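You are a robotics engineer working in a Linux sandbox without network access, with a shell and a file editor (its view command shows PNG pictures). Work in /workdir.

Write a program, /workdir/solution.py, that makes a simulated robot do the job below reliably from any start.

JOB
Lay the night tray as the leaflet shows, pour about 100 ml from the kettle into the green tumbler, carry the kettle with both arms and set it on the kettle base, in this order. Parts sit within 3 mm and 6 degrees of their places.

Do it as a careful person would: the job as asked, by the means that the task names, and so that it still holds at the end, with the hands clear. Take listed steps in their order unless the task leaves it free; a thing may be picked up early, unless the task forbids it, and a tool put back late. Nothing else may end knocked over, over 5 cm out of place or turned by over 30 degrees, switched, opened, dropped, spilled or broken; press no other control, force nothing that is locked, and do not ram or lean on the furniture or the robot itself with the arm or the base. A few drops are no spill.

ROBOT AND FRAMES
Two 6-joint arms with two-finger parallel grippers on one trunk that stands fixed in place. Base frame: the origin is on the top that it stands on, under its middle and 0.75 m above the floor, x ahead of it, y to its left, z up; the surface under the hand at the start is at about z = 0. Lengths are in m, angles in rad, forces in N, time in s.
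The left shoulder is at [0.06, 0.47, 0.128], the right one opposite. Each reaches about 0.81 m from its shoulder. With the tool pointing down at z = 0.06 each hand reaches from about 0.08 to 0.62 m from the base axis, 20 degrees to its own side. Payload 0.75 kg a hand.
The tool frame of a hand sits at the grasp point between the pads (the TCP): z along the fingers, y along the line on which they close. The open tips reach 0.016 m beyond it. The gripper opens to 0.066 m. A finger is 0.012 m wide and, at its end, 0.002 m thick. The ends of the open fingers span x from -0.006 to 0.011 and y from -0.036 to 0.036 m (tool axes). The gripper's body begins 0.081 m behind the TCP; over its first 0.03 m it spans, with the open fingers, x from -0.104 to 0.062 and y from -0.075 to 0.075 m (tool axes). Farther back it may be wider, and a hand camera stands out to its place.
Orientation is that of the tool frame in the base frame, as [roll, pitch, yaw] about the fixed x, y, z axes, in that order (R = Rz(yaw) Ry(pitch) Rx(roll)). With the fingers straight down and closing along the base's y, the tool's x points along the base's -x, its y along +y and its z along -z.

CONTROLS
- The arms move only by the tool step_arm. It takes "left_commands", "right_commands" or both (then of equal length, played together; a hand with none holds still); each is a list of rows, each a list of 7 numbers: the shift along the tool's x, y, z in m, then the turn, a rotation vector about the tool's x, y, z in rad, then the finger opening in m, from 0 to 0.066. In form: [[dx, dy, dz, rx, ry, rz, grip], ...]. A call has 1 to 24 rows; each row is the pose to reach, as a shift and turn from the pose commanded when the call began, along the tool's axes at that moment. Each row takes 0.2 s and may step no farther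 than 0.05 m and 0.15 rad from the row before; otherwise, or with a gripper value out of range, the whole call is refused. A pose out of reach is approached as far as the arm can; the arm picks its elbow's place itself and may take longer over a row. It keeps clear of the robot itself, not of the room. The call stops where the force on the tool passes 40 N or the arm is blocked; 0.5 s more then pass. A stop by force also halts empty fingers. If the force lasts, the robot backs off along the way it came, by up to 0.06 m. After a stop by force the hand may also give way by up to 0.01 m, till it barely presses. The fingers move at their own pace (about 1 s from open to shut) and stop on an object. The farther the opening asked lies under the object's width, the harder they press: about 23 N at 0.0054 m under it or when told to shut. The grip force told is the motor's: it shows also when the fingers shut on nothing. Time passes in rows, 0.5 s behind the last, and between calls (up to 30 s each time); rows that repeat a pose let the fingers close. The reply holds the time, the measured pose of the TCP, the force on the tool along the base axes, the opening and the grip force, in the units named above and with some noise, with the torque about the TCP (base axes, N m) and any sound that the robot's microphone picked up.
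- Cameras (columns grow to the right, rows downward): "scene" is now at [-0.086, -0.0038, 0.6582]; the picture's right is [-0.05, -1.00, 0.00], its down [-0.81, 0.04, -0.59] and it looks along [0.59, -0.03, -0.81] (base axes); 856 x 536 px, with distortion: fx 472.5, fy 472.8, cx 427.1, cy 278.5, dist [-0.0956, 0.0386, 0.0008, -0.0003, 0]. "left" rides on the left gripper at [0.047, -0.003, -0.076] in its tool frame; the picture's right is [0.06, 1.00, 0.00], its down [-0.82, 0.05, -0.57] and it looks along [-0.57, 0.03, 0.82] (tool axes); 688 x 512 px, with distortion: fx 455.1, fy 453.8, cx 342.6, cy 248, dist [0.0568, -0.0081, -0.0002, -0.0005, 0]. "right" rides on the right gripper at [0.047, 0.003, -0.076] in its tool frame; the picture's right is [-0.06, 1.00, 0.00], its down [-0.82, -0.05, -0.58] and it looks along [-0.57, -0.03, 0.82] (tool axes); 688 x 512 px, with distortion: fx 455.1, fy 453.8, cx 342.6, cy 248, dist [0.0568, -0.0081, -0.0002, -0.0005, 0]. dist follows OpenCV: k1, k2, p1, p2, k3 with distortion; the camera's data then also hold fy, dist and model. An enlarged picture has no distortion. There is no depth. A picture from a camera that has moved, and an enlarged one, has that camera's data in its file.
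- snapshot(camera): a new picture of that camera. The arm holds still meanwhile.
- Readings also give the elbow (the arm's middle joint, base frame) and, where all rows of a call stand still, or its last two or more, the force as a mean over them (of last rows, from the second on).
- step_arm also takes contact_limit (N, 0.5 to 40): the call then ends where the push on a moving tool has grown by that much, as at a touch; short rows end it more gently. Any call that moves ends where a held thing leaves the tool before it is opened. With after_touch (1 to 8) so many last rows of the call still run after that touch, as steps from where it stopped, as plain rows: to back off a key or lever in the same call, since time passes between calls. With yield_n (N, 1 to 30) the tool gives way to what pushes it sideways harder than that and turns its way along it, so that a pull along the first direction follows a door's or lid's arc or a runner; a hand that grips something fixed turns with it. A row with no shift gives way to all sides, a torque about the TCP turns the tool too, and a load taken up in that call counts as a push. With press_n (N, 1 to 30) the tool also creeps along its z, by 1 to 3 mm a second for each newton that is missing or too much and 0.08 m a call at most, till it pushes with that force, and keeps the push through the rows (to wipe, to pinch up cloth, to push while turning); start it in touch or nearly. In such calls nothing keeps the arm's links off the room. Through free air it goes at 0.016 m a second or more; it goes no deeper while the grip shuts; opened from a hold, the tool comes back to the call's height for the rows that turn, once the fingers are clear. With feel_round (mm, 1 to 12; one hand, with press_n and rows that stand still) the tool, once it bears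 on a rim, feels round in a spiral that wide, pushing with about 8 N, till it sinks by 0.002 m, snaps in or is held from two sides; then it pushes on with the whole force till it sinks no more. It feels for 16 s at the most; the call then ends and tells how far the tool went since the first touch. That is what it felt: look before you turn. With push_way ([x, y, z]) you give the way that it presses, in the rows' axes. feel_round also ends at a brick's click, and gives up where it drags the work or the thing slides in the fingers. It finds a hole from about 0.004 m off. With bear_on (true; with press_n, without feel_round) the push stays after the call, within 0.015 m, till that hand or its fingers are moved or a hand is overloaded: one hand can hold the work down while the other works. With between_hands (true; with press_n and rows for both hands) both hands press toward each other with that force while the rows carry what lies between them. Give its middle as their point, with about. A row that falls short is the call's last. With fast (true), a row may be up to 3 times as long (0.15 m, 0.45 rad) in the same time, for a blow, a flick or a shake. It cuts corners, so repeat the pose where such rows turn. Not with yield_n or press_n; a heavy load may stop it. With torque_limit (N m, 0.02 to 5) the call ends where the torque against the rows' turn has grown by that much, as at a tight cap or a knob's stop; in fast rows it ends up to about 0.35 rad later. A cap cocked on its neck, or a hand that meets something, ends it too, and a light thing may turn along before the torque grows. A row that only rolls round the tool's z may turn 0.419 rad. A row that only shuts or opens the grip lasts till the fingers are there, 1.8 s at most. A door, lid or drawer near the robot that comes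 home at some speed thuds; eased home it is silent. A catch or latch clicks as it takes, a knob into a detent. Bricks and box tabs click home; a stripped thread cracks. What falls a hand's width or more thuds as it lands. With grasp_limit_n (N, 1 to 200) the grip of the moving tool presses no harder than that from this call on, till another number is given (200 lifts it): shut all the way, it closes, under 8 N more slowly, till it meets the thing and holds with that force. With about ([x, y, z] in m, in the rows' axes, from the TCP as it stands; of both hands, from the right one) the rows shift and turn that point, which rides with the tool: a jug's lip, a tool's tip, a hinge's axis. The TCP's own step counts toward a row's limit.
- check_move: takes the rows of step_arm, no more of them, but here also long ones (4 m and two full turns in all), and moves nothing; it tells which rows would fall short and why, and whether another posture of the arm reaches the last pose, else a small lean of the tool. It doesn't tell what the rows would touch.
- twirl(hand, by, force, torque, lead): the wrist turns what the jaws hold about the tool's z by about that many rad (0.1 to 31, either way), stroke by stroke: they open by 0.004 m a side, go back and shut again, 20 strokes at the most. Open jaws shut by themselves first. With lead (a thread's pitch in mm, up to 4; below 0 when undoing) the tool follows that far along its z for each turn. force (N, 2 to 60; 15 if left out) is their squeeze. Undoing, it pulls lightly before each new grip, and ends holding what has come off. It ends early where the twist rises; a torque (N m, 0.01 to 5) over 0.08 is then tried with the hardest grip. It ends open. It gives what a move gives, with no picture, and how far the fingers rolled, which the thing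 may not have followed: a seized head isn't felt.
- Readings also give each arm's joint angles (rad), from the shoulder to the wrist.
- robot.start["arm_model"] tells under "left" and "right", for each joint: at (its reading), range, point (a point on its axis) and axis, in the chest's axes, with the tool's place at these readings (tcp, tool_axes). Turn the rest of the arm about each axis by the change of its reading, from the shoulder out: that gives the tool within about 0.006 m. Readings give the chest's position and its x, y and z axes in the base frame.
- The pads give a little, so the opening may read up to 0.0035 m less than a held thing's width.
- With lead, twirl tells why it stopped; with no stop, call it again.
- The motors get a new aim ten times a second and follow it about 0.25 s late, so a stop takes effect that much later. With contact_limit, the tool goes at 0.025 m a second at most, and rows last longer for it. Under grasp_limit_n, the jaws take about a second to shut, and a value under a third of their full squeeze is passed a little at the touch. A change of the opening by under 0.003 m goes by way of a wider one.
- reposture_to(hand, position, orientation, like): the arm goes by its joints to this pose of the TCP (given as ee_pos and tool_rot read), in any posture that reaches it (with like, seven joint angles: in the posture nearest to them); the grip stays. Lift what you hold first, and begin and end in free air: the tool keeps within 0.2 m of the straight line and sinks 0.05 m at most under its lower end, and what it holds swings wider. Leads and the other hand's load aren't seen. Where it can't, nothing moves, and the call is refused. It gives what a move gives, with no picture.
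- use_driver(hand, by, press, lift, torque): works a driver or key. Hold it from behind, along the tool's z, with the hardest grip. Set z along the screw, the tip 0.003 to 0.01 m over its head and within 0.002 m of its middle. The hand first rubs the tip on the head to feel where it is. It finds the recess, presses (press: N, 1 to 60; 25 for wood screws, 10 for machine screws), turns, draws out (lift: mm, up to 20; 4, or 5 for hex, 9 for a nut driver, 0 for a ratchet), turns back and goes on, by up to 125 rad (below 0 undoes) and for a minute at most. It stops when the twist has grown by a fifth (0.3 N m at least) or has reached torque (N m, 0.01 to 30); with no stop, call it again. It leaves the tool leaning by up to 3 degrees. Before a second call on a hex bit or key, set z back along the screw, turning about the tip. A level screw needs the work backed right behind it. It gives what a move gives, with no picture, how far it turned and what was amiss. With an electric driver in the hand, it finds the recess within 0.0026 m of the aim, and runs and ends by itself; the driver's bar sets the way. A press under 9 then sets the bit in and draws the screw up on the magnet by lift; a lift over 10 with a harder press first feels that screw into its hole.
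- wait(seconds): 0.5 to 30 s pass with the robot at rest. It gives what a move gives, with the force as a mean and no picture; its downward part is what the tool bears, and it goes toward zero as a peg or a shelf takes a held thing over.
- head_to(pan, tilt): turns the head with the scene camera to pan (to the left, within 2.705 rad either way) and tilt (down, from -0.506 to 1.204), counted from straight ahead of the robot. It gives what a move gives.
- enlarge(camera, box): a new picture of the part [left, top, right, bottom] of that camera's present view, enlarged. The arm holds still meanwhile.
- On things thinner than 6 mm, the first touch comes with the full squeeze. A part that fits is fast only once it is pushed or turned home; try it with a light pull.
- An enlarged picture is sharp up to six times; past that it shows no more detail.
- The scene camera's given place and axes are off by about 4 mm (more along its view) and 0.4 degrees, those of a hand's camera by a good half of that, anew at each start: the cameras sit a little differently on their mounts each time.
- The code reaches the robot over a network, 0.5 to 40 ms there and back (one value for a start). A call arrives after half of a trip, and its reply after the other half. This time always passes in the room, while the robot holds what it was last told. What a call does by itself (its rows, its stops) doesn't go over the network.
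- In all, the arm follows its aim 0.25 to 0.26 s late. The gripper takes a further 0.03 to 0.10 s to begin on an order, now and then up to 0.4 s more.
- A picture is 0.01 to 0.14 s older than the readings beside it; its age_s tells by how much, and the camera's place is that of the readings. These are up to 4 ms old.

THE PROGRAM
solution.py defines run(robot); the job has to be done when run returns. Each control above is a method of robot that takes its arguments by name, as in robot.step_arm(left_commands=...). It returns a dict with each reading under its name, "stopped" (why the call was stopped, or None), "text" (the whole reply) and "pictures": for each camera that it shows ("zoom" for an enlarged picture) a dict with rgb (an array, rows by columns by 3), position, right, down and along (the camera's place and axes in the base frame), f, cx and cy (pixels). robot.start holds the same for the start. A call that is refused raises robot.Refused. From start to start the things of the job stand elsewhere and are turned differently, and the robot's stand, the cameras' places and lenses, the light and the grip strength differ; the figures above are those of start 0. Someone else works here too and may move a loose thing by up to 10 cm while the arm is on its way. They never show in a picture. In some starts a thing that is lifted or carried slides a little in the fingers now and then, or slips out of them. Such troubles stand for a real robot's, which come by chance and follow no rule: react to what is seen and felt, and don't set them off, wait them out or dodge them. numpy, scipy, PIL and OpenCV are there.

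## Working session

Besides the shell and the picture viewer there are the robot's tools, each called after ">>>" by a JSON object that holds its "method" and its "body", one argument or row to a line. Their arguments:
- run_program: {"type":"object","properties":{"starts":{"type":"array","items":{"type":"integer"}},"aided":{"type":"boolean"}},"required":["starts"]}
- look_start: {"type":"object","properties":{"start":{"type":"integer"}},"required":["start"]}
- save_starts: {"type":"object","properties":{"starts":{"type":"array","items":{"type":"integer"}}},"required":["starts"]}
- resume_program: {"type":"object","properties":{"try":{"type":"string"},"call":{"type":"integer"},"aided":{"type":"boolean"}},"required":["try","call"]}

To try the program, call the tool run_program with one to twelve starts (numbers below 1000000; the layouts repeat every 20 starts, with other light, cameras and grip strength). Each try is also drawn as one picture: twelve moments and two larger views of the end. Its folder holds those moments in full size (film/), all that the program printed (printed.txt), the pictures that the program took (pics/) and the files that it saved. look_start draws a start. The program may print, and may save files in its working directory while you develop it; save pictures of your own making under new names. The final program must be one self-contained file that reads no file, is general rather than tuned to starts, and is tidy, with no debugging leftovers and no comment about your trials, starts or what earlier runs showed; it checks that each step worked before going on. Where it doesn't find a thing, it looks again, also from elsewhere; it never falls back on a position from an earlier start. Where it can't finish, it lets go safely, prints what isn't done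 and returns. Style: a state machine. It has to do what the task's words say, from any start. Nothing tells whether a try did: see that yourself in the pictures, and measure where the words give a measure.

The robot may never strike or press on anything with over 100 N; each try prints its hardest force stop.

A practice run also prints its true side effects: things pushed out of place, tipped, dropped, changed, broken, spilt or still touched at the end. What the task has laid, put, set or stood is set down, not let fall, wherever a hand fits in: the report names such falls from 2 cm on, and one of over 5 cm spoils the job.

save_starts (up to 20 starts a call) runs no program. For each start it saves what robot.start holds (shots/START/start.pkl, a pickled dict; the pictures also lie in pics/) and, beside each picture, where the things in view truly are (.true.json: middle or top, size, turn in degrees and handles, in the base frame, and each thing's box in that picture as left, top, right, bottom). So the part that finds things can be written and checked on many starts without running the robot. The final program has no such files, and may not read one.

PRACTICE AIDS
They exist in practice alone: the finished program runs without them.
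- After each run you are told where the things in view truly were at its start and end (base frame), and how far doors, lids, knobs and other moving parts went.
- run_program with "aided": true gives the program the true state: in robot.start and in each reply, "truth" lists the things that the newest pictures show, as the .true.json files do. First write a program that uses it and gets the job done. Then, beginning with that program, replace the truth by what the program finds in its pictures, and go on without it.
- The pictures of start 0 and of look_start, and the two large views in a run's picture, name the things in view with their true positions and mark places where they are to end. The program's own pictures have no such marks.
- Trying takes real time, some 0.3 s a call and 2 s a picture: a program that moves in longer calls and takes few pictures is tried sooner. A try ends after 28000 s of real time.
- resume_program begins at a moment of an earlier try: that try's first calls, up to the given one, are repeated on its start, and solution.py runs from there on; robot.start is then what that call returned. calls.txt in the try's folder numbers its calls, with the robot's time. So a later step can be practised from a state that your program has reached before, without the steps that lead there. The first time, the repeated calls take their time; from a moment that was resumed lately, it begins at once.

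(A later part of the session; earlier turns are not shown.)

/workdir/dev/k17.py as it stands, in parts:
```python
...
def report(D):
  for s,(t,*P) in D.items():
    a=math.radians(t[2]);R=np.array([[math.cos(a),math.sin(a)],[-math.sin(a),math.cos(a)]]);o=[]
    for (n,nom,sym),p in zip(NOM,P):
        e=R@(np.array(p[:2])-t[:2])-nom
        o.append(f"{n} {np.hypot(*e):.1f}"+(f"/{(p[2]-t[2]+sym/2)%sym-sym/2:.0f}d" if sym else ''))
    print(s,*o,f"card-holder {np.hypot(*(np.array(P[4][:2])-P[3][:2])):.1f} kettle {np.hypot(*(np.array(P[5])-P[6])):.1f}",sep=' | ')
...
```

>>> {"method": "run_program", "body": {
  "starts": [181,183,185,186,188,191,196,198,216,236],
  "aided": false
}}

```text
start 181: the program ran to its end; ended at 636 s after 481 calls; force stops 0; side effects: none; picture: runs/031_start181/film.png
truly, at the start (base frame, m): bamboo night tray middle [0.223, 0.114, 0.008], turned -87.0 degrees; green tumbler middle [0.105, -0.055, 0.027], turned 80.0 degrees; camomile tin middle [0.273, -0.153, 0.039], turned 100.0 degrees; mini honey jar middle [0.366, -0.284, 0.023], turned -135.0 degrees; card holder middle [0.225, -0.27, 0.023], turned -90.0 degrees; good night card middle [0.305, -0.27, 0.038], turned -90.0 degrees; kettle middle [0.482, 0.208, 0.108], turned -93.0 degrees; kettle base middle [0.483, 0.235, 0.012], turned -93.0 degrees; kettle switch middle [0.478, 0.134, 0.197], turned to 0.0 degrees (shut 0.0, open 14.0); kettle lid middle [0.484, 0.236, 0.192], turned to -0.0 degrees (shut 0.0, open 80.0); mug middle [0.26, -0.495, 0.043], turned -125.0 degrees; lid middle [0.535, -0.67, 0.21], turned -80.0 degrees; mug middle [0.3, -0.635, 0.043], turned -140.0 degrees; night tray leaflet middle [0.512, -0.325, 0.133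], turned -90.0 degrees; sugar pot middle [0.425, -0.595, 0.021], turned -90.0 degrees; glass middle [0.405, 0.394, 0.05], turned -70.0 degrees
truly, at the end (base frame, m): bamboo night tray middle [0.222, 0.115, 0.008], turned -87.0 degrees; green tumbler middle [0.218, 0.191, 0.06], turned -101.0 degrees; camomile tin middle [0.246, 0.107, 0.036], turned 3.0 degrees; mini honey jar middle [0.252, 0.032, 0.028], turned -12.0 degrees; card holder middle [0.19, 0.063, 0.02], turned -87.0 degrees; good night card middle [0.188, 0.063, 0.049], turned -87.0 degrees; kettle middle [0.482, 0.209, 0.108], turned -92.0 degrees; kettle base middle [0.484, 0.236, 0.012], turned -93.0 degrees; mug middle [0.26, -0.495, 0.043], turned -125.0 degrees; kettle lid middle [0.483, 0.237, 0.192], turned to -0.0 degrees (shut 0.0, open 80.0); spray trigger middle [0.478, 0.524, 0.167], turned to -0.0 degrees (shut 0.0, open 20.0); glass middle [0.405, 0.394, 0.05], turned -70.0 degrees; night board middle [0.264, -0.186, 0.011], turned -90.0 degrees; kettle switch middle [0.479, 0.135, 0.197], turned to 0.0 degrees (shut 0.0, open 14.0); night tray leaflet middle [0.512, -0.325, 0.133], turned -90.0 degrees; spray bottle middle [0.456, 0.52, 0.103], turned -169.0 degrees
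truly, parts that move: kettle switch turns from 0 (shut) to 14 (open) degrees: 0 at the start, 0 to 0 on the way, 0 at the end; kettle lid turns from 0 (shut) to 80 (open) degrees: -0 at the start, -0 to -0 on the way, -0 at the end; spray trigger turns from 0 (shut) to 20 (open) degrees: -0 at the start, -0 to -0 on the way, -0 at the end; kettle socket switch turns from 0 (shut) to 14 (open) degrees: 14 at the start, 14 to 14 on the way, 14 at the end
bring_kettle: the kettle has slid in the hands
97 ml are in the tumbler

start 183: the program ran to its end; ended at 566 s after 416 calls; force stops 0; side effects: none; picture: runs/031_start183/film.png
truly, at the start (base frame, m): bamboo night tray middle [0.265, 0.066, 0.008], turned -92.0 degrees; green tumbler middle [0.296, -0.121, 0.063], turned 175.0 degrees; camomile tin middle [0.228, -0.21, 0.039], turned 144.0 degrees; mini honey jar middle [0.171, -0.14, 0.026], turned -167.0 degrees; card holder middle [0.37, -0.342, 0.015], turned -104.0 degrees; good night card middle [0.305, -0.32, 0.038], turned -90.0 degrees; kettle middle [0.482, 0.158, 0.108], turned -93.0 degrees; kettle base middle [0.483, 0.185, 0.012], turned -93.0 degrees; coiled cord middle [0.423, 0.641, 0.264]; spray trigger middle [0.452, 0.498, 0.167], turned to -0.0 degrees (shut 0.0, open 20.0); mug middle [0.26, -0.545, 0.043], turned -125.0 degrees; spray bottle middle [0.429, 0.494, 0.103], turned -170.0 degrees; glass middle [0.405, 0.344, 0.05], turned -70.0 degrees; night tray leaflet middle [0.526, -0.373, 0.133], turned -89.0 degrees; mug middle [0.3, -0.685, 0.043], turned -140.0 degrees; lid middle [0.535, -0.72, 0.21], turned -80.0 degrees
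truly, at the end (base frame, m): bamboo night tray middle [0.264, 0.068, 0.008], turned -92.0 degrees; green tumbler middle [0.269, 0.143, 0.06], turned 161.0 degrees; camomile tin middle [0.288, 0.059, 0.036], turned 88.0 degrees; mini honey jar middle [0.286, -0.017, 0.028], turned 145.0 degrees; card holder middle [0.227, 0.02, 0.02], turned -92.0 degrees; good night card middle [0.228, 0.019, 0.049], turned -92.0 degrees; kettle middle [0.48, 0.159, 0.108], turned -93.0 degrees; kettle base middle [0.483, 0.186, 0.012], turned -93.0 degrees; spray trigger middle [0.452, 0.498, 0.167], turned to -0.0 degrees (shut 0.0, open 20.0); mug middle [0.26, -0.545, 0.043], turned -125.0 degrees; coiled cord middle [0.423, 0.641, 0.264]; glass middle [0.405, 0.344, 0.05], turned -70.0 degrees; kettle lid middle [0.481, 0.187, 0.192], turned to -0.0 degrees (shut 0.0, open 80.0); night board middle [0.264, -0.235, 0.011], turned -90.0 degrees; spray bottle middle [0.429, 0.494, 0.103], turned -170.0 degrees; night tray leaflet middle [0.526, -0.373, 0.133], turned -89.0 degrees
truly, parts that move: spray trigger turns from 0 (shut) to 20 (open) degrees: -0 at the start, -0 to -0 on the way, -0 at the end; kettle lid turns from 0 (shut) to 80 (open) degrees: -0 at the start, -0 to -0 on the way, -0 at the end; kettle switch turns from 0 (shut) to 14 (open) degrees: 0 at the start, 0 to 0 on the way, 0 at the end; left desk drawer slides from 0 (shut) to 350 (open) mm: 0 at the start, 0 to 0 on the way, 0 at the end; middle desk drawer slides from 0 (shut) to 350 (open) mm: 0 at the start, 0 to 0 on the way, 0 at the end; kettle socket switch turns from 0 (shut) to 14 (open) degrees: 14 at the start, 14 to 14 on the way, 14 at the end
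89 ml are in the tumbler

start 185: the program ran to its end; ended at 715 s after 558 calls; force stops 0; side effects: none; picture: runs/031_start185/film.png
truly, at the start (base frame, m): bamboo night tray middle [0.199, 0.016, 0.008], turned -97.0 degrees; green tumbler middle [0.031, -0.108, 0.055], turned -106.0 degrees; camomile tin middle [0.323, -0.443, 0.031], turned 77.0 degrees; mini honey jar middle [0.371, -0.111, 0.023], turned -129.0 degrees; card holder middle [0.284, -0.161, 0.023], turned 57.0 degrees; good night card middle [0.255, -0.37, 0.038], turned -90.0 degrees; kettle middle [0.432, 0.108, 0.108], turned -93.0 degrees; kettle base middle [0.434, 0.135, 0.012], turned -93.0 degrees; coiled cord middle [0.373, 0.591, 0.264]; spray trigger middle [0.39, 0.418, 0.167], turned to -0.0 degrees (shut 0.0, open 20.0); kettle switch middle [0.428, 0.034, 0.197], turned to 0.0 degrees (shut 0.0, open 14.0); spray bottle middle [0.369, 0.408, 0.103], turned -154.0 degrees; red cloth middle [0.366, 0.514, 0.011], its own corners [[0.321, 0.45, 0.006], [0.303, 0.457, 0.007], [0.434, 0.487, 0.009], [0.447, 0.496, 0.006]], 44% lying open; kettle lid middle [0.434, 0.136, 0.192], turned to -0.0 degrees (shut 0.0, open 80.0); tray middle [0.401, 0.485, 0.01], turned -81.0 degrees; glass middle [0.355, 0.294, 0.05], turned -70.0 degrees
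truly, at the end (base frame, m): bamboo night tray middle [0.199, 0.017, 0.008], turned -97.0 degrees; green tumbler middle [0.21, 0.092, 0.06], turned -85.0 degrees; camomile tin middle [0.223, 0.006, 0.036], turned -7.0 degrees; mini honey jar middle [0.215, -0.071, 0.028], turned 152.0 degrees; card holder middle [0.159, -0.028, 0.02], turned 83.0 degrees; good night card middle [0.16, -0.028, 0.049], turned -97.0 degrees; kettle middle [0.43, 0.108, 0.108], turned -93.0 degrees; kettle base middle [0.434, 0.136, 0.012], turned -93.0 degrees; spray trigger middle [0.39, 0.418, 0.167], turned to -0.0 degrees (shut 0.0, open 20.0); coiled cord middle [0.373, 0.591, 0.264]; hair dryer middle [0.41, 0.574, 0.418], turned -89.0 degrees; spray bottle middle [0.369, 0.408, 0.103], turned -154.0 degrees; glass middle [0.355, 0.294, 0.05], turned -70.0 degrees; night board middle [0.215, -0.285, 0.011], turned -90.0 degrees; night tray leaflet middle [0.462, -0.425, 0.133], turned -90.0 degrees; kettle lid middle [0.432, 0.135, 0.192], turned to -0.0 degrees (shut 0.0, open 80.0)
truly, parts that move: spray trigger turns from 0 (shut) to 20 (open) degrees: -0 at the start, -0 to -0 on the way, -0 at the end; kettle switch turns from 0 (shut) to 14 (open) degrees: 0 at the start, 0 to 0 on the way, 0 at the end; kettle lid turns from 0 (shut) to 80 (open) degrees: -0 at the start, -0 to -0 on the way, -0 at the end; kettle socket switch turns from 0 (shut) to 14 (open) degrees: 14 at the start, 14 to 14 on the way, 14 at the end
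101 ml are in the tumbler

start 186: the program ran to its end; ended at 635 s after 498 calls; force stops 0; side effects: none; picture: runs/031_start186/film.png
truly, at the start (base frame, m): bamboo night tray middle [0.264, 0.123, 0.008], turned -89.0 degrees; green tumbler middle [0.092, 0.093, 0.055], turned -42.0 degrees; camomile tin middle [0.201, -0.128, 0.039], turned 162.0 degrees; mini honey jar middle [0.242, -0.058, 0.031], turned -66.0 degrees; card holder middle [0.444, -0.052, 0.015], turned -43.0 degrees; good night card middle [0.305, -0.27, 0.038], turned -90.0 degrees; kettle middle [0.482, 0.208, 0.108], turned -93.0 degrees; kettle base middle [0.483, 0.235, 0.012], turned -93.0 degrees; kettle lid middle [0.484, 0.236, 0.192], turned to -0.0 degrees (shut 0.0, open 80.0); kettle switch middle [0.478, 0.134, 0.197], turned to 0.0 degrees (shut 0.0, open 14.0); mug middle [0.26, -0.495, 0.043], turned -125.0 degrees; lid middle [0.535, -0.67, 0.21], turned -80.0 degrees; mug middle [0.3, -0.635, 0.043], turned -140.0 degrees; night tray leaflet middle [0.512, -0.325, 0.133], turned -90.0 degrees; sugar pot middle [0.425, -0.595, 0.021], turned -90.0 degrees; still water bottle middle [0.535, -0.67, 0.107], turned -80.0 degrees
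truly, at the end (base frame, m): bamboo night tray middle [0.265, 0.122, 0.008], turned -89.0 degrees; green tumbler middle [0.263, 0.196, 0.06], turned -25.0 degrees; camomile tin middle [0.29, 0.114, 0.036], turned -89.0 degrees; mini honey jar middle [0.293, 0.038, 0.028], turned -8.0 degrees; card holder middle [0.232, 0.072, 0.02], turned 91.0 degrees; good night card middle [0.233, 0.07, 0.049], turned -89.0 degrees; kettle middle [0.48, 0.209, 0.108], turned -93.0 degrees; kettle base middle [0.484, 0.236, 0.012], turned -93.0 degrees; mug middle [0.26, -0.495, 0.043], turned -125.0 degrees; kettle lid middle [0.482, 0.236, 0.192], turned to -0.0 degrees (shut 0.0, open 80.0); glass middle [0.405, 0.394, 0.05], turned -70.0 degrees; spray trigger middle [0.497, 0.525, 0.167], turned to -0.0 degrees (shut 0.0, open 20.0); kettle switch middle [0.476, 0.134, 0.197], turned to 0.0 degrees (shut 0.0, open 14.0); night tray leaflet middle [0.512, -0.325, 0.133], turned -90.0 degrees; night board middle [0.264, -0.186, 0.011], turned -90.0 degrees; coiled cord middle [0.423, 0.691, 0.264]
truly, parts that move: kettle lid turns from 0 (shut) to 80 (open) degrees: -0 at the start, -0 to -0 on the way, -0 at the end; kettle switch turns from 0 (shut) to 14 (open) degrees: 0 at the start, 0 to 0 on the way, 0 at the end; spray trigger turns from 0 (shut) to 20 (open) degrees: -0 at the start, -0 to -0 on the way, -0 at the end; left desk drawer slides from 0 (shut) to 350 (open) mm: 0 at the start, 0 to 0 on the way, 0 at the end; middle desk drawer slides from 0 (shut) to 350 (open) mm: 0 at the start, 0 to 0 on the way, 0 at the end; kettle socket switch turns from 0 (shut) to 14 (open) degrees: 14 at the start, 14 to 14 on the way, 14 at the end
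0 ml are in the tumbler
105 ml are in the tumbler
return_kettle: the kettle has slid in the hands

start 188: the program ran to its end; ended at 823 s after 644 calls; force stops 0; side effects: none; picture: runs/031_start188/film.png
truly, at the start (base frame, m): bamboo night tray middle [0.27, 0.121, 0.008], turned -94.0 degrees; green tumbler middle [0.434, -0.079, 0.028], turned -86.0 degrees; camomile tin middle [0.37, -0.185, 0.031], turned 92.0 degrees; mini honey jar middle [0.24, -0.129, 0.031], turned -85.0 degrees; card holder middle [0.362, -0.389, 0.015], turned 20.0 degrees; good night card middle [0.305, -0.27, 0.038], turned -90.0 degrees; kettle middle [0.482, 0.208, 0.108], turned -93.0 degrees; kettle base middle [0.483, 0.235, 0.012], turned -93.0 degrees; kettle switch middle [0.478, 0.134, 0.197], turned to 0.0 degrees (shut 0.0, open 14.0); mug middle [0.26, -0.495, 0.043], turned -125.0 degrees; kettle lid middle [0.484, 0.236, 0.192], turned to -0.0 degrees (shut 0.0, open 80.0); lid middle [0.535, -0.67, 0.21], turned -80.0 degrees; mug middle [0.3, -0.635, 0.043], turned -140.0 degrees; night tray leaflet middle [0.512, -0.325, 0.133], turned -90.0 degrees; sugar pot middle [0.425, -0.595, 0.021], turned -90.0 degrees; still water bottle middle [0.535, -0.67, 0.107], turned -80.0 degrees
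truly, at the end (base frame, m): bamboo night tray middle [0.27, 0.122, 0.008], turned -94.0 degrees; green tumbler middle [0.274, 0.196, 0.06], turned -69.0 degrees; camomile tin middle [0.294, 0.112, 0.036], turned 86.0 degrees; mini honey jar middle [0.289, 0.036, 0.028], turned -30.0 degrees; card holder middle [0.231, 0.075, 0.02], turned 86.0 degrees; good night card middle [0.232, 0.074, 0.049], turned -94.0 degrees; kettle middle [0.48, 0.207, 0.108], turned -93.0 degrees; kettle base middle [0.484, 0.236, 0.012], turned -93.0 degrees; mug middle [0.26, -0.495, 0.043], turned -125.0 degrees; kettle lid middle [0.482, 0.234, 0.192], turned to -0.0 degrees (shut 0.0, open 80.0); glass middle [0.405, 0.394, 0.05], turned -70.0 degrees; spray trigger middle [0.501, 0.531, 0.167], turned to -0.0 degrees (shut 0.0, open 20.0); night board middle [0.265, -0.185, 0.011], turned -90.0 degrees; kettle switch middle [0.476, 0.132, 0.197], turned to 0.0 degrees (shut 0.0, open 14.0); night tray leaflet middle [0.512, -0.325, 0.133], turned -90.0 degrees; mug middle [0.3, -0.635, 0.043], turned -140.0 degrees
truly, parts that move: kettle switch turns from 0 (shut) to 14 (open) degrees: 0 at the start, 0 to 0 on the way, 0 at the end; kettle lid turns from 0 (shut) to 80 (open) degrees: -0 at the start, -0 to -0 on the way, -0 at the end; spray trigger turns from 0 (shut) to 20 (open) degrees: -0 at the start, -0 to -0 on the way, -0 at the end; kettle socket switch turns from 0 (shut) to 14 (open) degrees: 14 at the start, 14 to 14 on the way, 14 at the end
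107 ml are in the tumbler

start 191: the program ran to its end; ended at 807 s after 622 calls; force stops 0; side effects: none; picture: runs/031_start191/film.png
truly, at the start (base frame, m): bamboo night tray middle [0.22, 0.145, 0.008], turned -5.0 degrees; green tumbler middle [0.436, -0.135, 0.027], turned -78.0 degrees; camomile tin middle [0.267, -0.124, 0.039], turned -123.0 degrees; mini honey jar middle [0.153, -0.194, 0.023], turned 107.0 degrees; card holder middle [0.172, -0.123, 0.02], turned 174.0 degrees; good night card middle [0.305, -0.32, 0.038], turned -90.0 degrees; kettle middle [0.482, 0.158, 0.108], turned -93.0 degrees; kettle base middle [0.483, 0.185, 0.012], turned -93.0 degrees; kettle switch middle [0.478, 0.084, 0.197], turned to 0.0 degrees (shut 0.0, open 14.0); kettle lid middle [0.484, 0.186, 0.192], turned to -0.0 degrees (shut 0.0, open 80.0); mug middle [0.26, -0.545, 0.043], turned -125.0 degrees; night tray leaflet middle [0.512, -0.375, 0.133], turned -90.0 degrees; mug middle [0.3, -0.685, 0.043], turned -140.0 degrees; sugar pot middle [0.425, -0.645, 0.021], turned -90.0 degrees; night board middle [0.265, -0.235, 0.011], turned -90.0 degrees; still water bottle middle [0.535, -0.72, 0.107], turned -80.0 degrees
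truly, at the end (base frame, m): bamboo night tray middle [0.222, 0.142, 0.008], turned -6.0 degrees; green tumbler middle [0.146, 0.148, 0.06], turned -64.0 degrees; camomile tin middle [0.232, 0.165, 0.036], turned 175.0 degrees; mini honey jar middle [0.31, 0.16, 0.028], turned 164.0 degrees; card holder middle [0.269, 0.103, 0.02], turned 175.0 degrees; good night card middle [0.267, 0.103, 0.049], turned -5.0 degrees; kettle middle [0.484, 0.159, 0.108], turned -91.0 degrees; kettle base middle [0.484, 0.187, 0.012], turned -93.0 degrees; spray trigger middle [0.463, 0.478, 0.167], turned to -0.0 degrees (shut 0.0, open 20.0); mug middle [0.26, -0.545, 0.043], turned -125.0 degrees; coiled cord middle [0.423, 0.641, 0.264]; glass middle [0.405, 0.344, 0.05], turned -70.0 degrees; night board middle [0.265, -0.235, 0.011], turned -90.0 degrees; kettle lid middle [0.484, 0.186, 0.192], turned to -0.0 degrees (shut 0.0, open 80.0); spray bottle middle [0.44, 0.474, 0.103], turned -170.0 degrees; night tray leaflet middle [0.512, -0.376, 0.133], turned -90.0 degrees
truly, parts that move: kettle switch turns from 0 (shut) to 14 (open) degrees: 0 at the start, 0 to 0 on the way, 0 at the end; kettle lid turns from 0 (shut) to 80 (open) degrees: -0 at the start, -0 to -0 on the way, -0 at the end; spray trigger turns from 0 (shut) to 20 (open) degrees: -0 at the start, -0 to -0 on the way, -0 at the end; hair dryer switch slides from 0 (shut) to 12 (open) mm: -0 at the start, -0 to -0 on the way, -0 at the end; middle desk drawer slides from 0 (shut) to 350 (open) mm: 0 at the start, 0 to 0 on the way, 0 at the end; left desk drawer slides from 0 (shut) to 350 (open) mm: 0 at the start, 0 to 0 on the way, 0 at the end; kettle socket switch turns from 0 (shut) to 14 (open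) degrees: 14 at the start, 14 to 14 on the way, 14 at the end
97 ml are in the tumbler

start 196: the program ran to its end; ended at 624 s after 466 calls; force stops 0; side effects: none; picture: runs/031_start196/film.png
truly, at the start (base frame, m): bamboo night tray middle [0.19, 0.01, 0.008], turned -81.0 degrees; green tumbler middle [0.374, -0.144, 0.055], turned 30.0 degrees; camomile tin middle [0.116, -0.22, 0.035], turned 114.0 degrees; mini honey jar middle [0.272, -0.256, 0.031], turned -149.0 degrees; card holder middle [0.278, -0.18, 0.023], turned 34.0 degrees; good night card middle [0.255, -0.37, 0.038], turned -90.0 degrees; kettle middle [0.432, 0.108, 0.108], turned -93.0 degrees; kettle base middle [0.433, 0.135, 0.012], turned -93.0 degrees; coiled cord middle [0.373, 0.591, 0.264]; hair dryer middle [0.41, 0.574, 0.418], turned -89.0 degrees; spray trigger middle [0.443, 0.42, 0.167], turned to -0.0 degrees (shut 0.0, open 20.0); night tray leaflet middle [0.462, -0.425, 0.133], turned -90.0 degrees; spray bottle middle [0.422, 0.413, 0.103], turned -160.0 degrees; mug middle [0.21, -0.595, 0.043], turned -125.0 degrees; glass middle [0.355, 0.294, 0.05], turned -70.0 degrees; red cloth middle [0.43, 0.519, 0.011], its own corners [[0.378, 0.459, 0.006], [0.361, 0.469, 0.007], [0.495, 0.484, 0.009], [0.509, 0.492, 0.006]], 44% lying open
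truly, at the end (base frame, m): bamboo night tray middle [0.19, 0.01, 0.008], turned -82.0 degrees; green tumbler middle [0.18, 0.083, 0.06], turned 113.0 degrees; camomile tin middle [0.214, 0.005, 0.036], turned 98.0 degrees; mini honey jar middle [0.227, -0.07, 0.028], turned -80.0 degrees; card holder middle [0.162, -0.044, 0.02], turned 98.0 degrees; good night card middle [0.164, -0.043, 0.049], turned -82.0 degrees; kettle middle [0.431, 0.107, 0.108], turned -94.0 degrees; kettle base middle [0.434, 0.136, 0.012], turned -93.0 degrees; coiled cord middle [0.373, 0.591, 0.264]; spray trigger middle [0.443, 0.42, 0.167], turned to -0.0 degrees (shut 0.0, open 20.0); hair dryer middle [0.41, 0.574, 0.418], turned -89.0 degrees; glass middle [0.355, 0.294, 0.05], turned -70.0 degrees; night board middle [0.215, -0.285, 0.011], turned -90.0 degrees; night tray leaflet middle [0.462, -0.425, 0.133], turned -90.0 degrees; spray bottle middle [0.422, 0.413, 0.103], turned -160.0 degrees; kettle lid middle [0.433, 0.134, 0.192], turned to -0.0 degrees (shut 0.0, open 80.0)
truly, parts that move: spray trigger turns from 0 (shut) to 20 (open) degrees: -0 at the start, -0 to -0 on the way, -0 at the end; kettle lid turns from 0 (shut) to 80 (open) degrees: -0 at the start, -0 to -0 on the way, -0 at the end; kettle switch turns from 0 (shut) to 14 (open) degrees: 0 at the start, 0 to 0 on the way, 0 at the end; kettle socket switch turns from 0 (shut) to 14 (open) degrees: 14 at the start, 14 to 14 on the way, 14 at the end
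54 ml are in the tumbler
95 ml are in the tumbler

start 198: the program ran to its end; ended at 568 s after 439 calls; force stops 0; side effects: none; picture: runs/031_start198/film.png
truly, at the start (base frame, m): bamboo night tray middle [0.228, 0.171, 0.008], turned -77.0 degrees; green tumbler middle [0.268, -0.103, 0.063], turned 112.0 degrees; camomile tin middle [0.37, -0.029, 0.035], turned -135.0 degrees; mini honey jar middle [0.109, -0.032, 0.023], turned 33.0 degrees; card holder middle [0.201, -0.062, 0.023], turned -86.0 degrees; good night card middle [0.305, -0.22, 0.038], turned -90.0 degrees; kettle middle [0.482, 0.258, 0.108], turned -93.0 degrees; kettle base middle [0.483, 0.285, 0.012], turned -93.0 degrees; kettle lid middle [0.484, 0.286, 0.192], turned to -0.0 degrees (shut 0.0, open 80.0); kettle switch middle [0.478, 0.184, 0.197], turned to 0.0 degrees (shut 0.0, open 14.0); mug middle [0.26, -0.445, 0.043], turned -125.0 degrees; lid middle [0.535, -0.62, 0.21], turned -80.0 degrees; mug middle [0.3, -0.585, 0.043], turned -140.0 degrees; sugar pot middle [0.425, -0.545, 0.021], turned -90.0 degrees; still water bottle middle [0.535, -0.62, 0.107], turned -80.0 degrees; teaspoon middle [0.2, -0.645, 0.007], turned 94.0 degrees
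truly, at the end (base frame, m): bamboo night tray middle [0.229, 0.17, 0.008], turned -77.0 degrees; green tumbler middle [0.212, 0.242, 0.06], turned 98.0 degrees; camomile tin middle [0.255, 0.168, 0.036], turned -77.0 degrees; mini honey jar middle [0.274, 0.092, 0.028], turned 32.0 degrees; card holder middle [0.206, 0.114, 0.02], turned 103.0 degrees; good night card middle [0.206, 0.113, 0.049], turned -77.0 degrees; kettle middle [0.483, 0.261, 0.108], turned -91.0 degrees; kettle base middle [0.484, 0.286, 0.012], turned -93.0 degrees; mug middle [0.26, -0.445, 0.043], turned -125.0 degrees; kettle lid middle [0.484, 0.288, 0.192], turned to -0.0 degrees (shut 0.0, open 80.0); kettle switch middle [0.481, 0.186, 0.197], turned to 0.0 degrees (shut 0.0, open 14.0); glass middle [0.405, 0.444, 0.05], turned -70.0 degrees; mug middle [0.3, -0.585, 0.043], turned -140.0 degrees; night tray leaflet middle [0.512, -0.275, 0.133], turned -90.0 degrees; teaspoon middle [0.2, -0.645, 0.007], turned 94.0 degrees; sugar pot middle [0.425, -0.545, 0.021], turned -90.0 degrees
truly, parts that move: kettle lid turns from 0 (shut) to 80 (open) degrees: -0 at the start, -0 to -0 on the way, -0 at the end; kettle switch turns from 0 (shut) to 14 (open) degrees: 0 at the start, 0 to 0 on the way, 0 at the end; spray trigger turns from 0 (shut) to 20 (open) degrees: -0 at the start, -0 to -0 on the way, -0 at the end; kettle socket switch turns from 0 (shut) to 14 (open) degrees: 14 at the start, 14 to 14 on the way, 14 at the end
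103 ml are in the tumbler
return_kettle: the kettle has slid in the hands

start 216: the program ran to its end; ended at 683 s after 523 calls; force stops 0; side effects: none; picture: runs/031_start216/film.png
truly, at the start (base frame, m): bamboo night tray middle [0.19, 0.01, 0.008], turned -81.0 degrees; green tumbler middle [0.374, -0.144, 0.055], turned 30.0 degrees; camomile tin middle [0.116, -0.22, 0.035], turned 114.0 degrees; mini honey jar middle [0.272, -0.256, 0.031], turned -149.0 degrees; card holder middle [0.278, -0.18, 0.023], turned 34.0 degrees; good night card middle [0.255, -0.37, 0.038], turned -90.0 degrees; kettle middle [0.432, 0.108, 0.108], turned -93.0 degrees; kettle base middle [0.433, 0.135, 0.012], turned -93.0 degrees; coiled cord middle [0.373, 0.591, 0.264]; spray trigger middle [0.443, 0.42, 0.167], turned to -0.0 degrees (shut 0.0, open 20.0); kettle switch middle [0.428, 0.034, 0.197], turned to 0.0 degrees (shut 0.0, open 14.0); spray bottle middle [0.422, 0.413, 0.103], turned -160.0 degrees; glass middle [0.355, 0.294, 0.05], turned -70.0 degrees; red cloth middle [0.43, 0.519, 0.011], its own corners [[0.378, 0.459, 0.006], [0.361, 0.469, 0.007], [0.495, 0.484, 0.009], [0.509, 0.492, 0.006]], 44% lying open; night board middle [0.215, -0.285, 0.011], turned -90.0 degrees; kettle lid middle [0.434, 0.136, 0.192], turned to -0.0 degrees (shut 0.0, open 80.0)
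truly, at the end (base frame, m): bamboo night tray middle [0.19, 0.01, 0.008], turned -82.0 degrees; green tumbler middle [0.18, 0.085, 0.06], turned 6.0 degrees; camomile tin middle [0.216, 0.005, 0.036], turned 98.0 degrees; mini honey jar middle [0.228, -0.071, 0.028], turned 98.0 degrees; card holder middle [0.164, -0.043, 0.02], turned 98.0 degrees; good night card middle [0.164, -0.044, 0.049], turned -82.0 degrees; kettle middle [0.432, 0.108, 0.108], turned -93.0 degrees; kettle base middle [0.434, 0.137, 0.012], turned -93.0 degrees; coiled cord middle [0.373, 0.591, 0.264]; spray trigger middle [0.443, 0.42, 0.167], turned to -0.0 degrees (shut 0.0, open 20.0); glass middle [0.355, 0.294, 0.05], turned -70.0 degrees; night board middle [0.215, -0.285, 0.011], turned -90.0 degrees; spray bottle middle [0.422, 0.413, 0.103], turned -160.0 degrees; night tray leaflet middle [0.462, -0.425, 0.133], turned -90.0 degrees; kettle lid middle [0.433, 0.136, 0.192], turned to -0.0 degrees (shut 0.0, open 80.0); mug middle [0.21, -0.595, 0.043], turned -125.0 degrees
truly, parts that move: spray trigger turns from 0 (shut) to 20 (open) degrees: -0 at the start, -0 to -0 on the way, -0 at the end; kettle switch turns from 0 (shut) to 14 (open) degrees: 0 at the start, 0 to 0 on the way, 0 at the end; kettle lid turns from 0 (shut) to 80 (open) degrees: -0 at the start, -0 to -0 on the way, -0 at the end; kettle socket switch turns from 0 (shut) to 14 (open) degrees: 14 at the start, 14 to 14 on the way, 14 at the end
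103 ml are in the tumbler

start 236: the program ran to its end; ended at 674 s after 476 calls; force stops 0; side effects: none; picture: runs/031_start236/film.png
truly, at the start (base frame, m): bamboo night tray middle [0.19, 0.01, 0.008], turned -81.0 degrees; green tumbler middle [0.374, -0.144, 0.055], turned 30.0 degrees; camomile tin middle [0.116, -0.22, 0.035], turned 114.0 degrees; mini honey jar middle [0.272, -0.256, 0.031], turned -149.0 degrees; card holder middle [0.278, -0.18, 0.023], turned 34.0 degrees; good night card middle [0.255, -0.37, 0.038], turned -90.0 degrees; kettle middle [0.432, 0.108, 0.108], turned -93.0 degrees; kettle base middle [0.433, 0.135, 0.012], turned -93.0 degrees; coiled cord middle [0.373, 0.591, 0.264]; spray trigger middle [0.443, 0.42, 0.167], turned to -0.0 degrees (shut 0.0, open 20.0); night tray leaflet middle [0.462, -0.425, 0.133], turned -90.0 degrees; spray bottle middle [0.422, 0.413, 0.103], turned -160.0 degrees; mug middle [0.21, -0.595, 0.043], turned -125.0 degrees; glass middle [0.355, 0.294, 0.05], turned -70.0 degrees; red cloth middle [0.43, 0.519, 0.011], its own corners [[0.378, 0.459, 0.006], [0.361, 0.469, 0.007], [0.495, 0.484, 0.009], [0.509, 0.492, 0.006]], 44% lying open; tray middle [0.461, 0.486, 0.01], turned -88.0 degrees
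truly, at the end (base frame, m): bamboo night tray middle [0.19, 0.009, 0.008], turned -81.0 degrees; green tumbler middle [0.179, 0.085, 0.06], turned 113.0 degrees; camomile tin middle [0.215, 0.005, 0.036], turned -82.0 degrees; mini honey jar middle [0.228, -0.071, 0.028], turned -82.0 degrees; card holder middle [0.163, -0.045, 0.02], turned 98.0 degrees; good night card middle [0.163, -0.046, 0.049], turned -82.0 degrees; kettle middle [0.433, 0.11, 0.108], turned -93.0 degrees; kettle base middle [0.434, 0.136, 0.012], turned -93.0 degrees; coiled cord middle [0.373, 0.591, 0.264]; spray trigger middle [0.443, 0.42, 0.167], turned to -0.0 degrees (shut 0.0, open 20.0); hair dryer middle [0.41, 0.574, 0.418], turned -89.0 degrees; glass middle [0.355, 0.294, 0.05], turned -70.0 degrees; night board middle [0.215, -0.285, 0.011], turned -90.0 degrees; spray bottle middle [0.422, 0.413, 0.103], turned -160.0 degrees; night tray leaflet middle [0.462, -0.425, 0.133], turned -90.0 degrees; kettle lid middle [0.435, 0.137, 0.192], turned to -0.0 degrees (shut 0.0, open 80.0)
truly, parts that move: spray trigger turns from 0 (shut) to 20 (open) degrees: -0 at the start, -0 to -0 on the way, -0 at the end; kettle lid turns from 0 (shut) to 80 (open) degrees: -0 at the start, -0 to -0 on the way, -0 at the end; kettle switch turns from 0 (shut) to 14 (open) degrees: 0 at the start, 0 to 0 on the way, 0 at the end; kettle socket switch turns from 0 (shut) to 14 (open) degrees: 14 at the start, 14 to 14 on the way, 14 at the end
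97 ml are in the tumbler
```

```bash
cd /workdir; cat > dev/k31.py <<'E'
from k17 import report
D={181:((222,115,-87),(218,191),(246,107,3),(252,32),(190,63,-87),(188,63,-87),(483,237),(484,236)),
183:((264,68,-92),(269,143),(288,59,88),(286,-17),(227,20,-92),(228,19,-92),(481,187),(483,186)),
185:((199,17,-97),(210,92),(223,6,-7),(215,-71),(159,-28,83),(160,-28,-97),(432,135),(434,136)),
186:((265,122,-89),(263,196),(290,114,-89),(293,38),(232,72,91),(233,70,-89),(482,236),(484,236)),
188:((270,122,-94),(274,196),(294,112,86),(289,36),(231,75,86),(232,74,-94),(482,234),(484,236)),
191:((222,142,-6),(146,148),(232,165,175),(310,160),(269,103,175),(267,103,-5),(484,186),(484,187)),
196:((190,10,-82),(180,83),(214,5,98),(227,-70),(162,-44,98),(164,-43,-82),(433,134),(434,136)),
198:((229,170,-77),(212,242),(255,168,-77),(274,92),(206,114,103),(206,113,-77),(484,288),(484,286)),
216:((190,10,-82),(180,85),(216,5,98),(228,-71),(164,-43,98),(164,-44,-82),(433,136),(434,137)),
236:((190,9,-81),(179,85),(215,5,-82),(228,-71),(163,-45,98),(163,-46,-82),(435,137),(434,136))}
if __name__=='__main__': report(D)
E
python dev/k31.py; python dev/k18.py 031 k31; md5sum solution.py dev/solution_031.py runs/031_start236/solution.py; grep -nE "open\(|pickle|truth|/workdir|^import|^from" solution.py; wc -l solution.py
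python - <<'E'
import cv2,numpy as np
S=[181,183,185,186,188,191,196,198,216,236]
t=[]
for s in S:
    im=cv2.imread(f'/workdir/runs/031_start{s}/film.png')[600:1000,:640];im=np.clip(im*1.4,0,255).astype(np.uint8);cv2.putText(im,str(s),(280,30),0,1,(0,255,255),2);t.append(im)
t+=[0*t[0]]*2
cv2.imwrite('/workdir/v/b.png',np.vstack([np.hstack(t[k:k+3]) for k in range(0,12,3)]))
E
```

```text
181 | tumbler 1.1 | tin 1.3/0d | jar 0.7 | holder 0.4/0d | card 1.7/0d | card-holder 2.0 kettle 1.4
183 | tumbler 2.4 | tin 0.3/0d | jar 1.3 | holder 0.8/0d | card 0.8/0d | card-holder 1.4 kettle 2.2
185 | tumbler 1.9 | tin 1.2/0d | jar 0.7 | holder 0.9/0d | card 1.9/0d | card-holder 1.0 kettle 2.2
186 | tumbler 1.2 | tin 1.0/0d | jar 0.7 | holder 1.3/0d | card 2.5/0d | card-holder 2.2 kettle 2.0
188 | tumbler 1.5 | tin 0.7/0d | jar 1.2 | holder 0.7/0d | card 0.7/0d | card-holder 1.4 kettle 2.8
191 | tumbler 2.3 | tin 0.5/1d | jar 1.3 | holder 1.4/1d | card 1.5/1d | card-holder 2.0 kettle 1.0
196 | tumbler 1.3 | tin 1.0/0d | jar 0.8 | holder 0.5/0d | card 2.2/0d | card-holder 2.2 kettle 2.2
198 | tumbler 1.1 | tin 0.9/0d | jar 1.2 | holder 0.6/0d | card 0.4/0d | card-holder 1.0 kettle 2.0
216 | tumbler 0.9 | tin 1.2/0d | jar 0.6 | holder 2.2/0d | card 1.7/0d | card-holder 1.0 kettle 1.4
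236 | tumbler 2.1 | tin 0.2/-1d | jar 1.0 | holder 0.9/-1d | card 0.3/-1d | card-holder 1.0 kettle 1.4
892317398d35bf2cebd17b7630e92752  solution.py
892317398d35bf2cebd17b7630e92752  dev/solution_031.py
892317398d35bf2cebd17b7630e92752  runs/031_start236/solution.py
5:import collections
6:import contextlib
7:import copy
8:import enum
9:import functools
10:import itertools
11:import math
13:import cv2
14:import numpy as np
15:from scipy.ndimage import median_filter
16:from scipy.sparse.csgraph import dijkstra
17:from scipy.spatial.transform import Rotation
2415 solution.py
```

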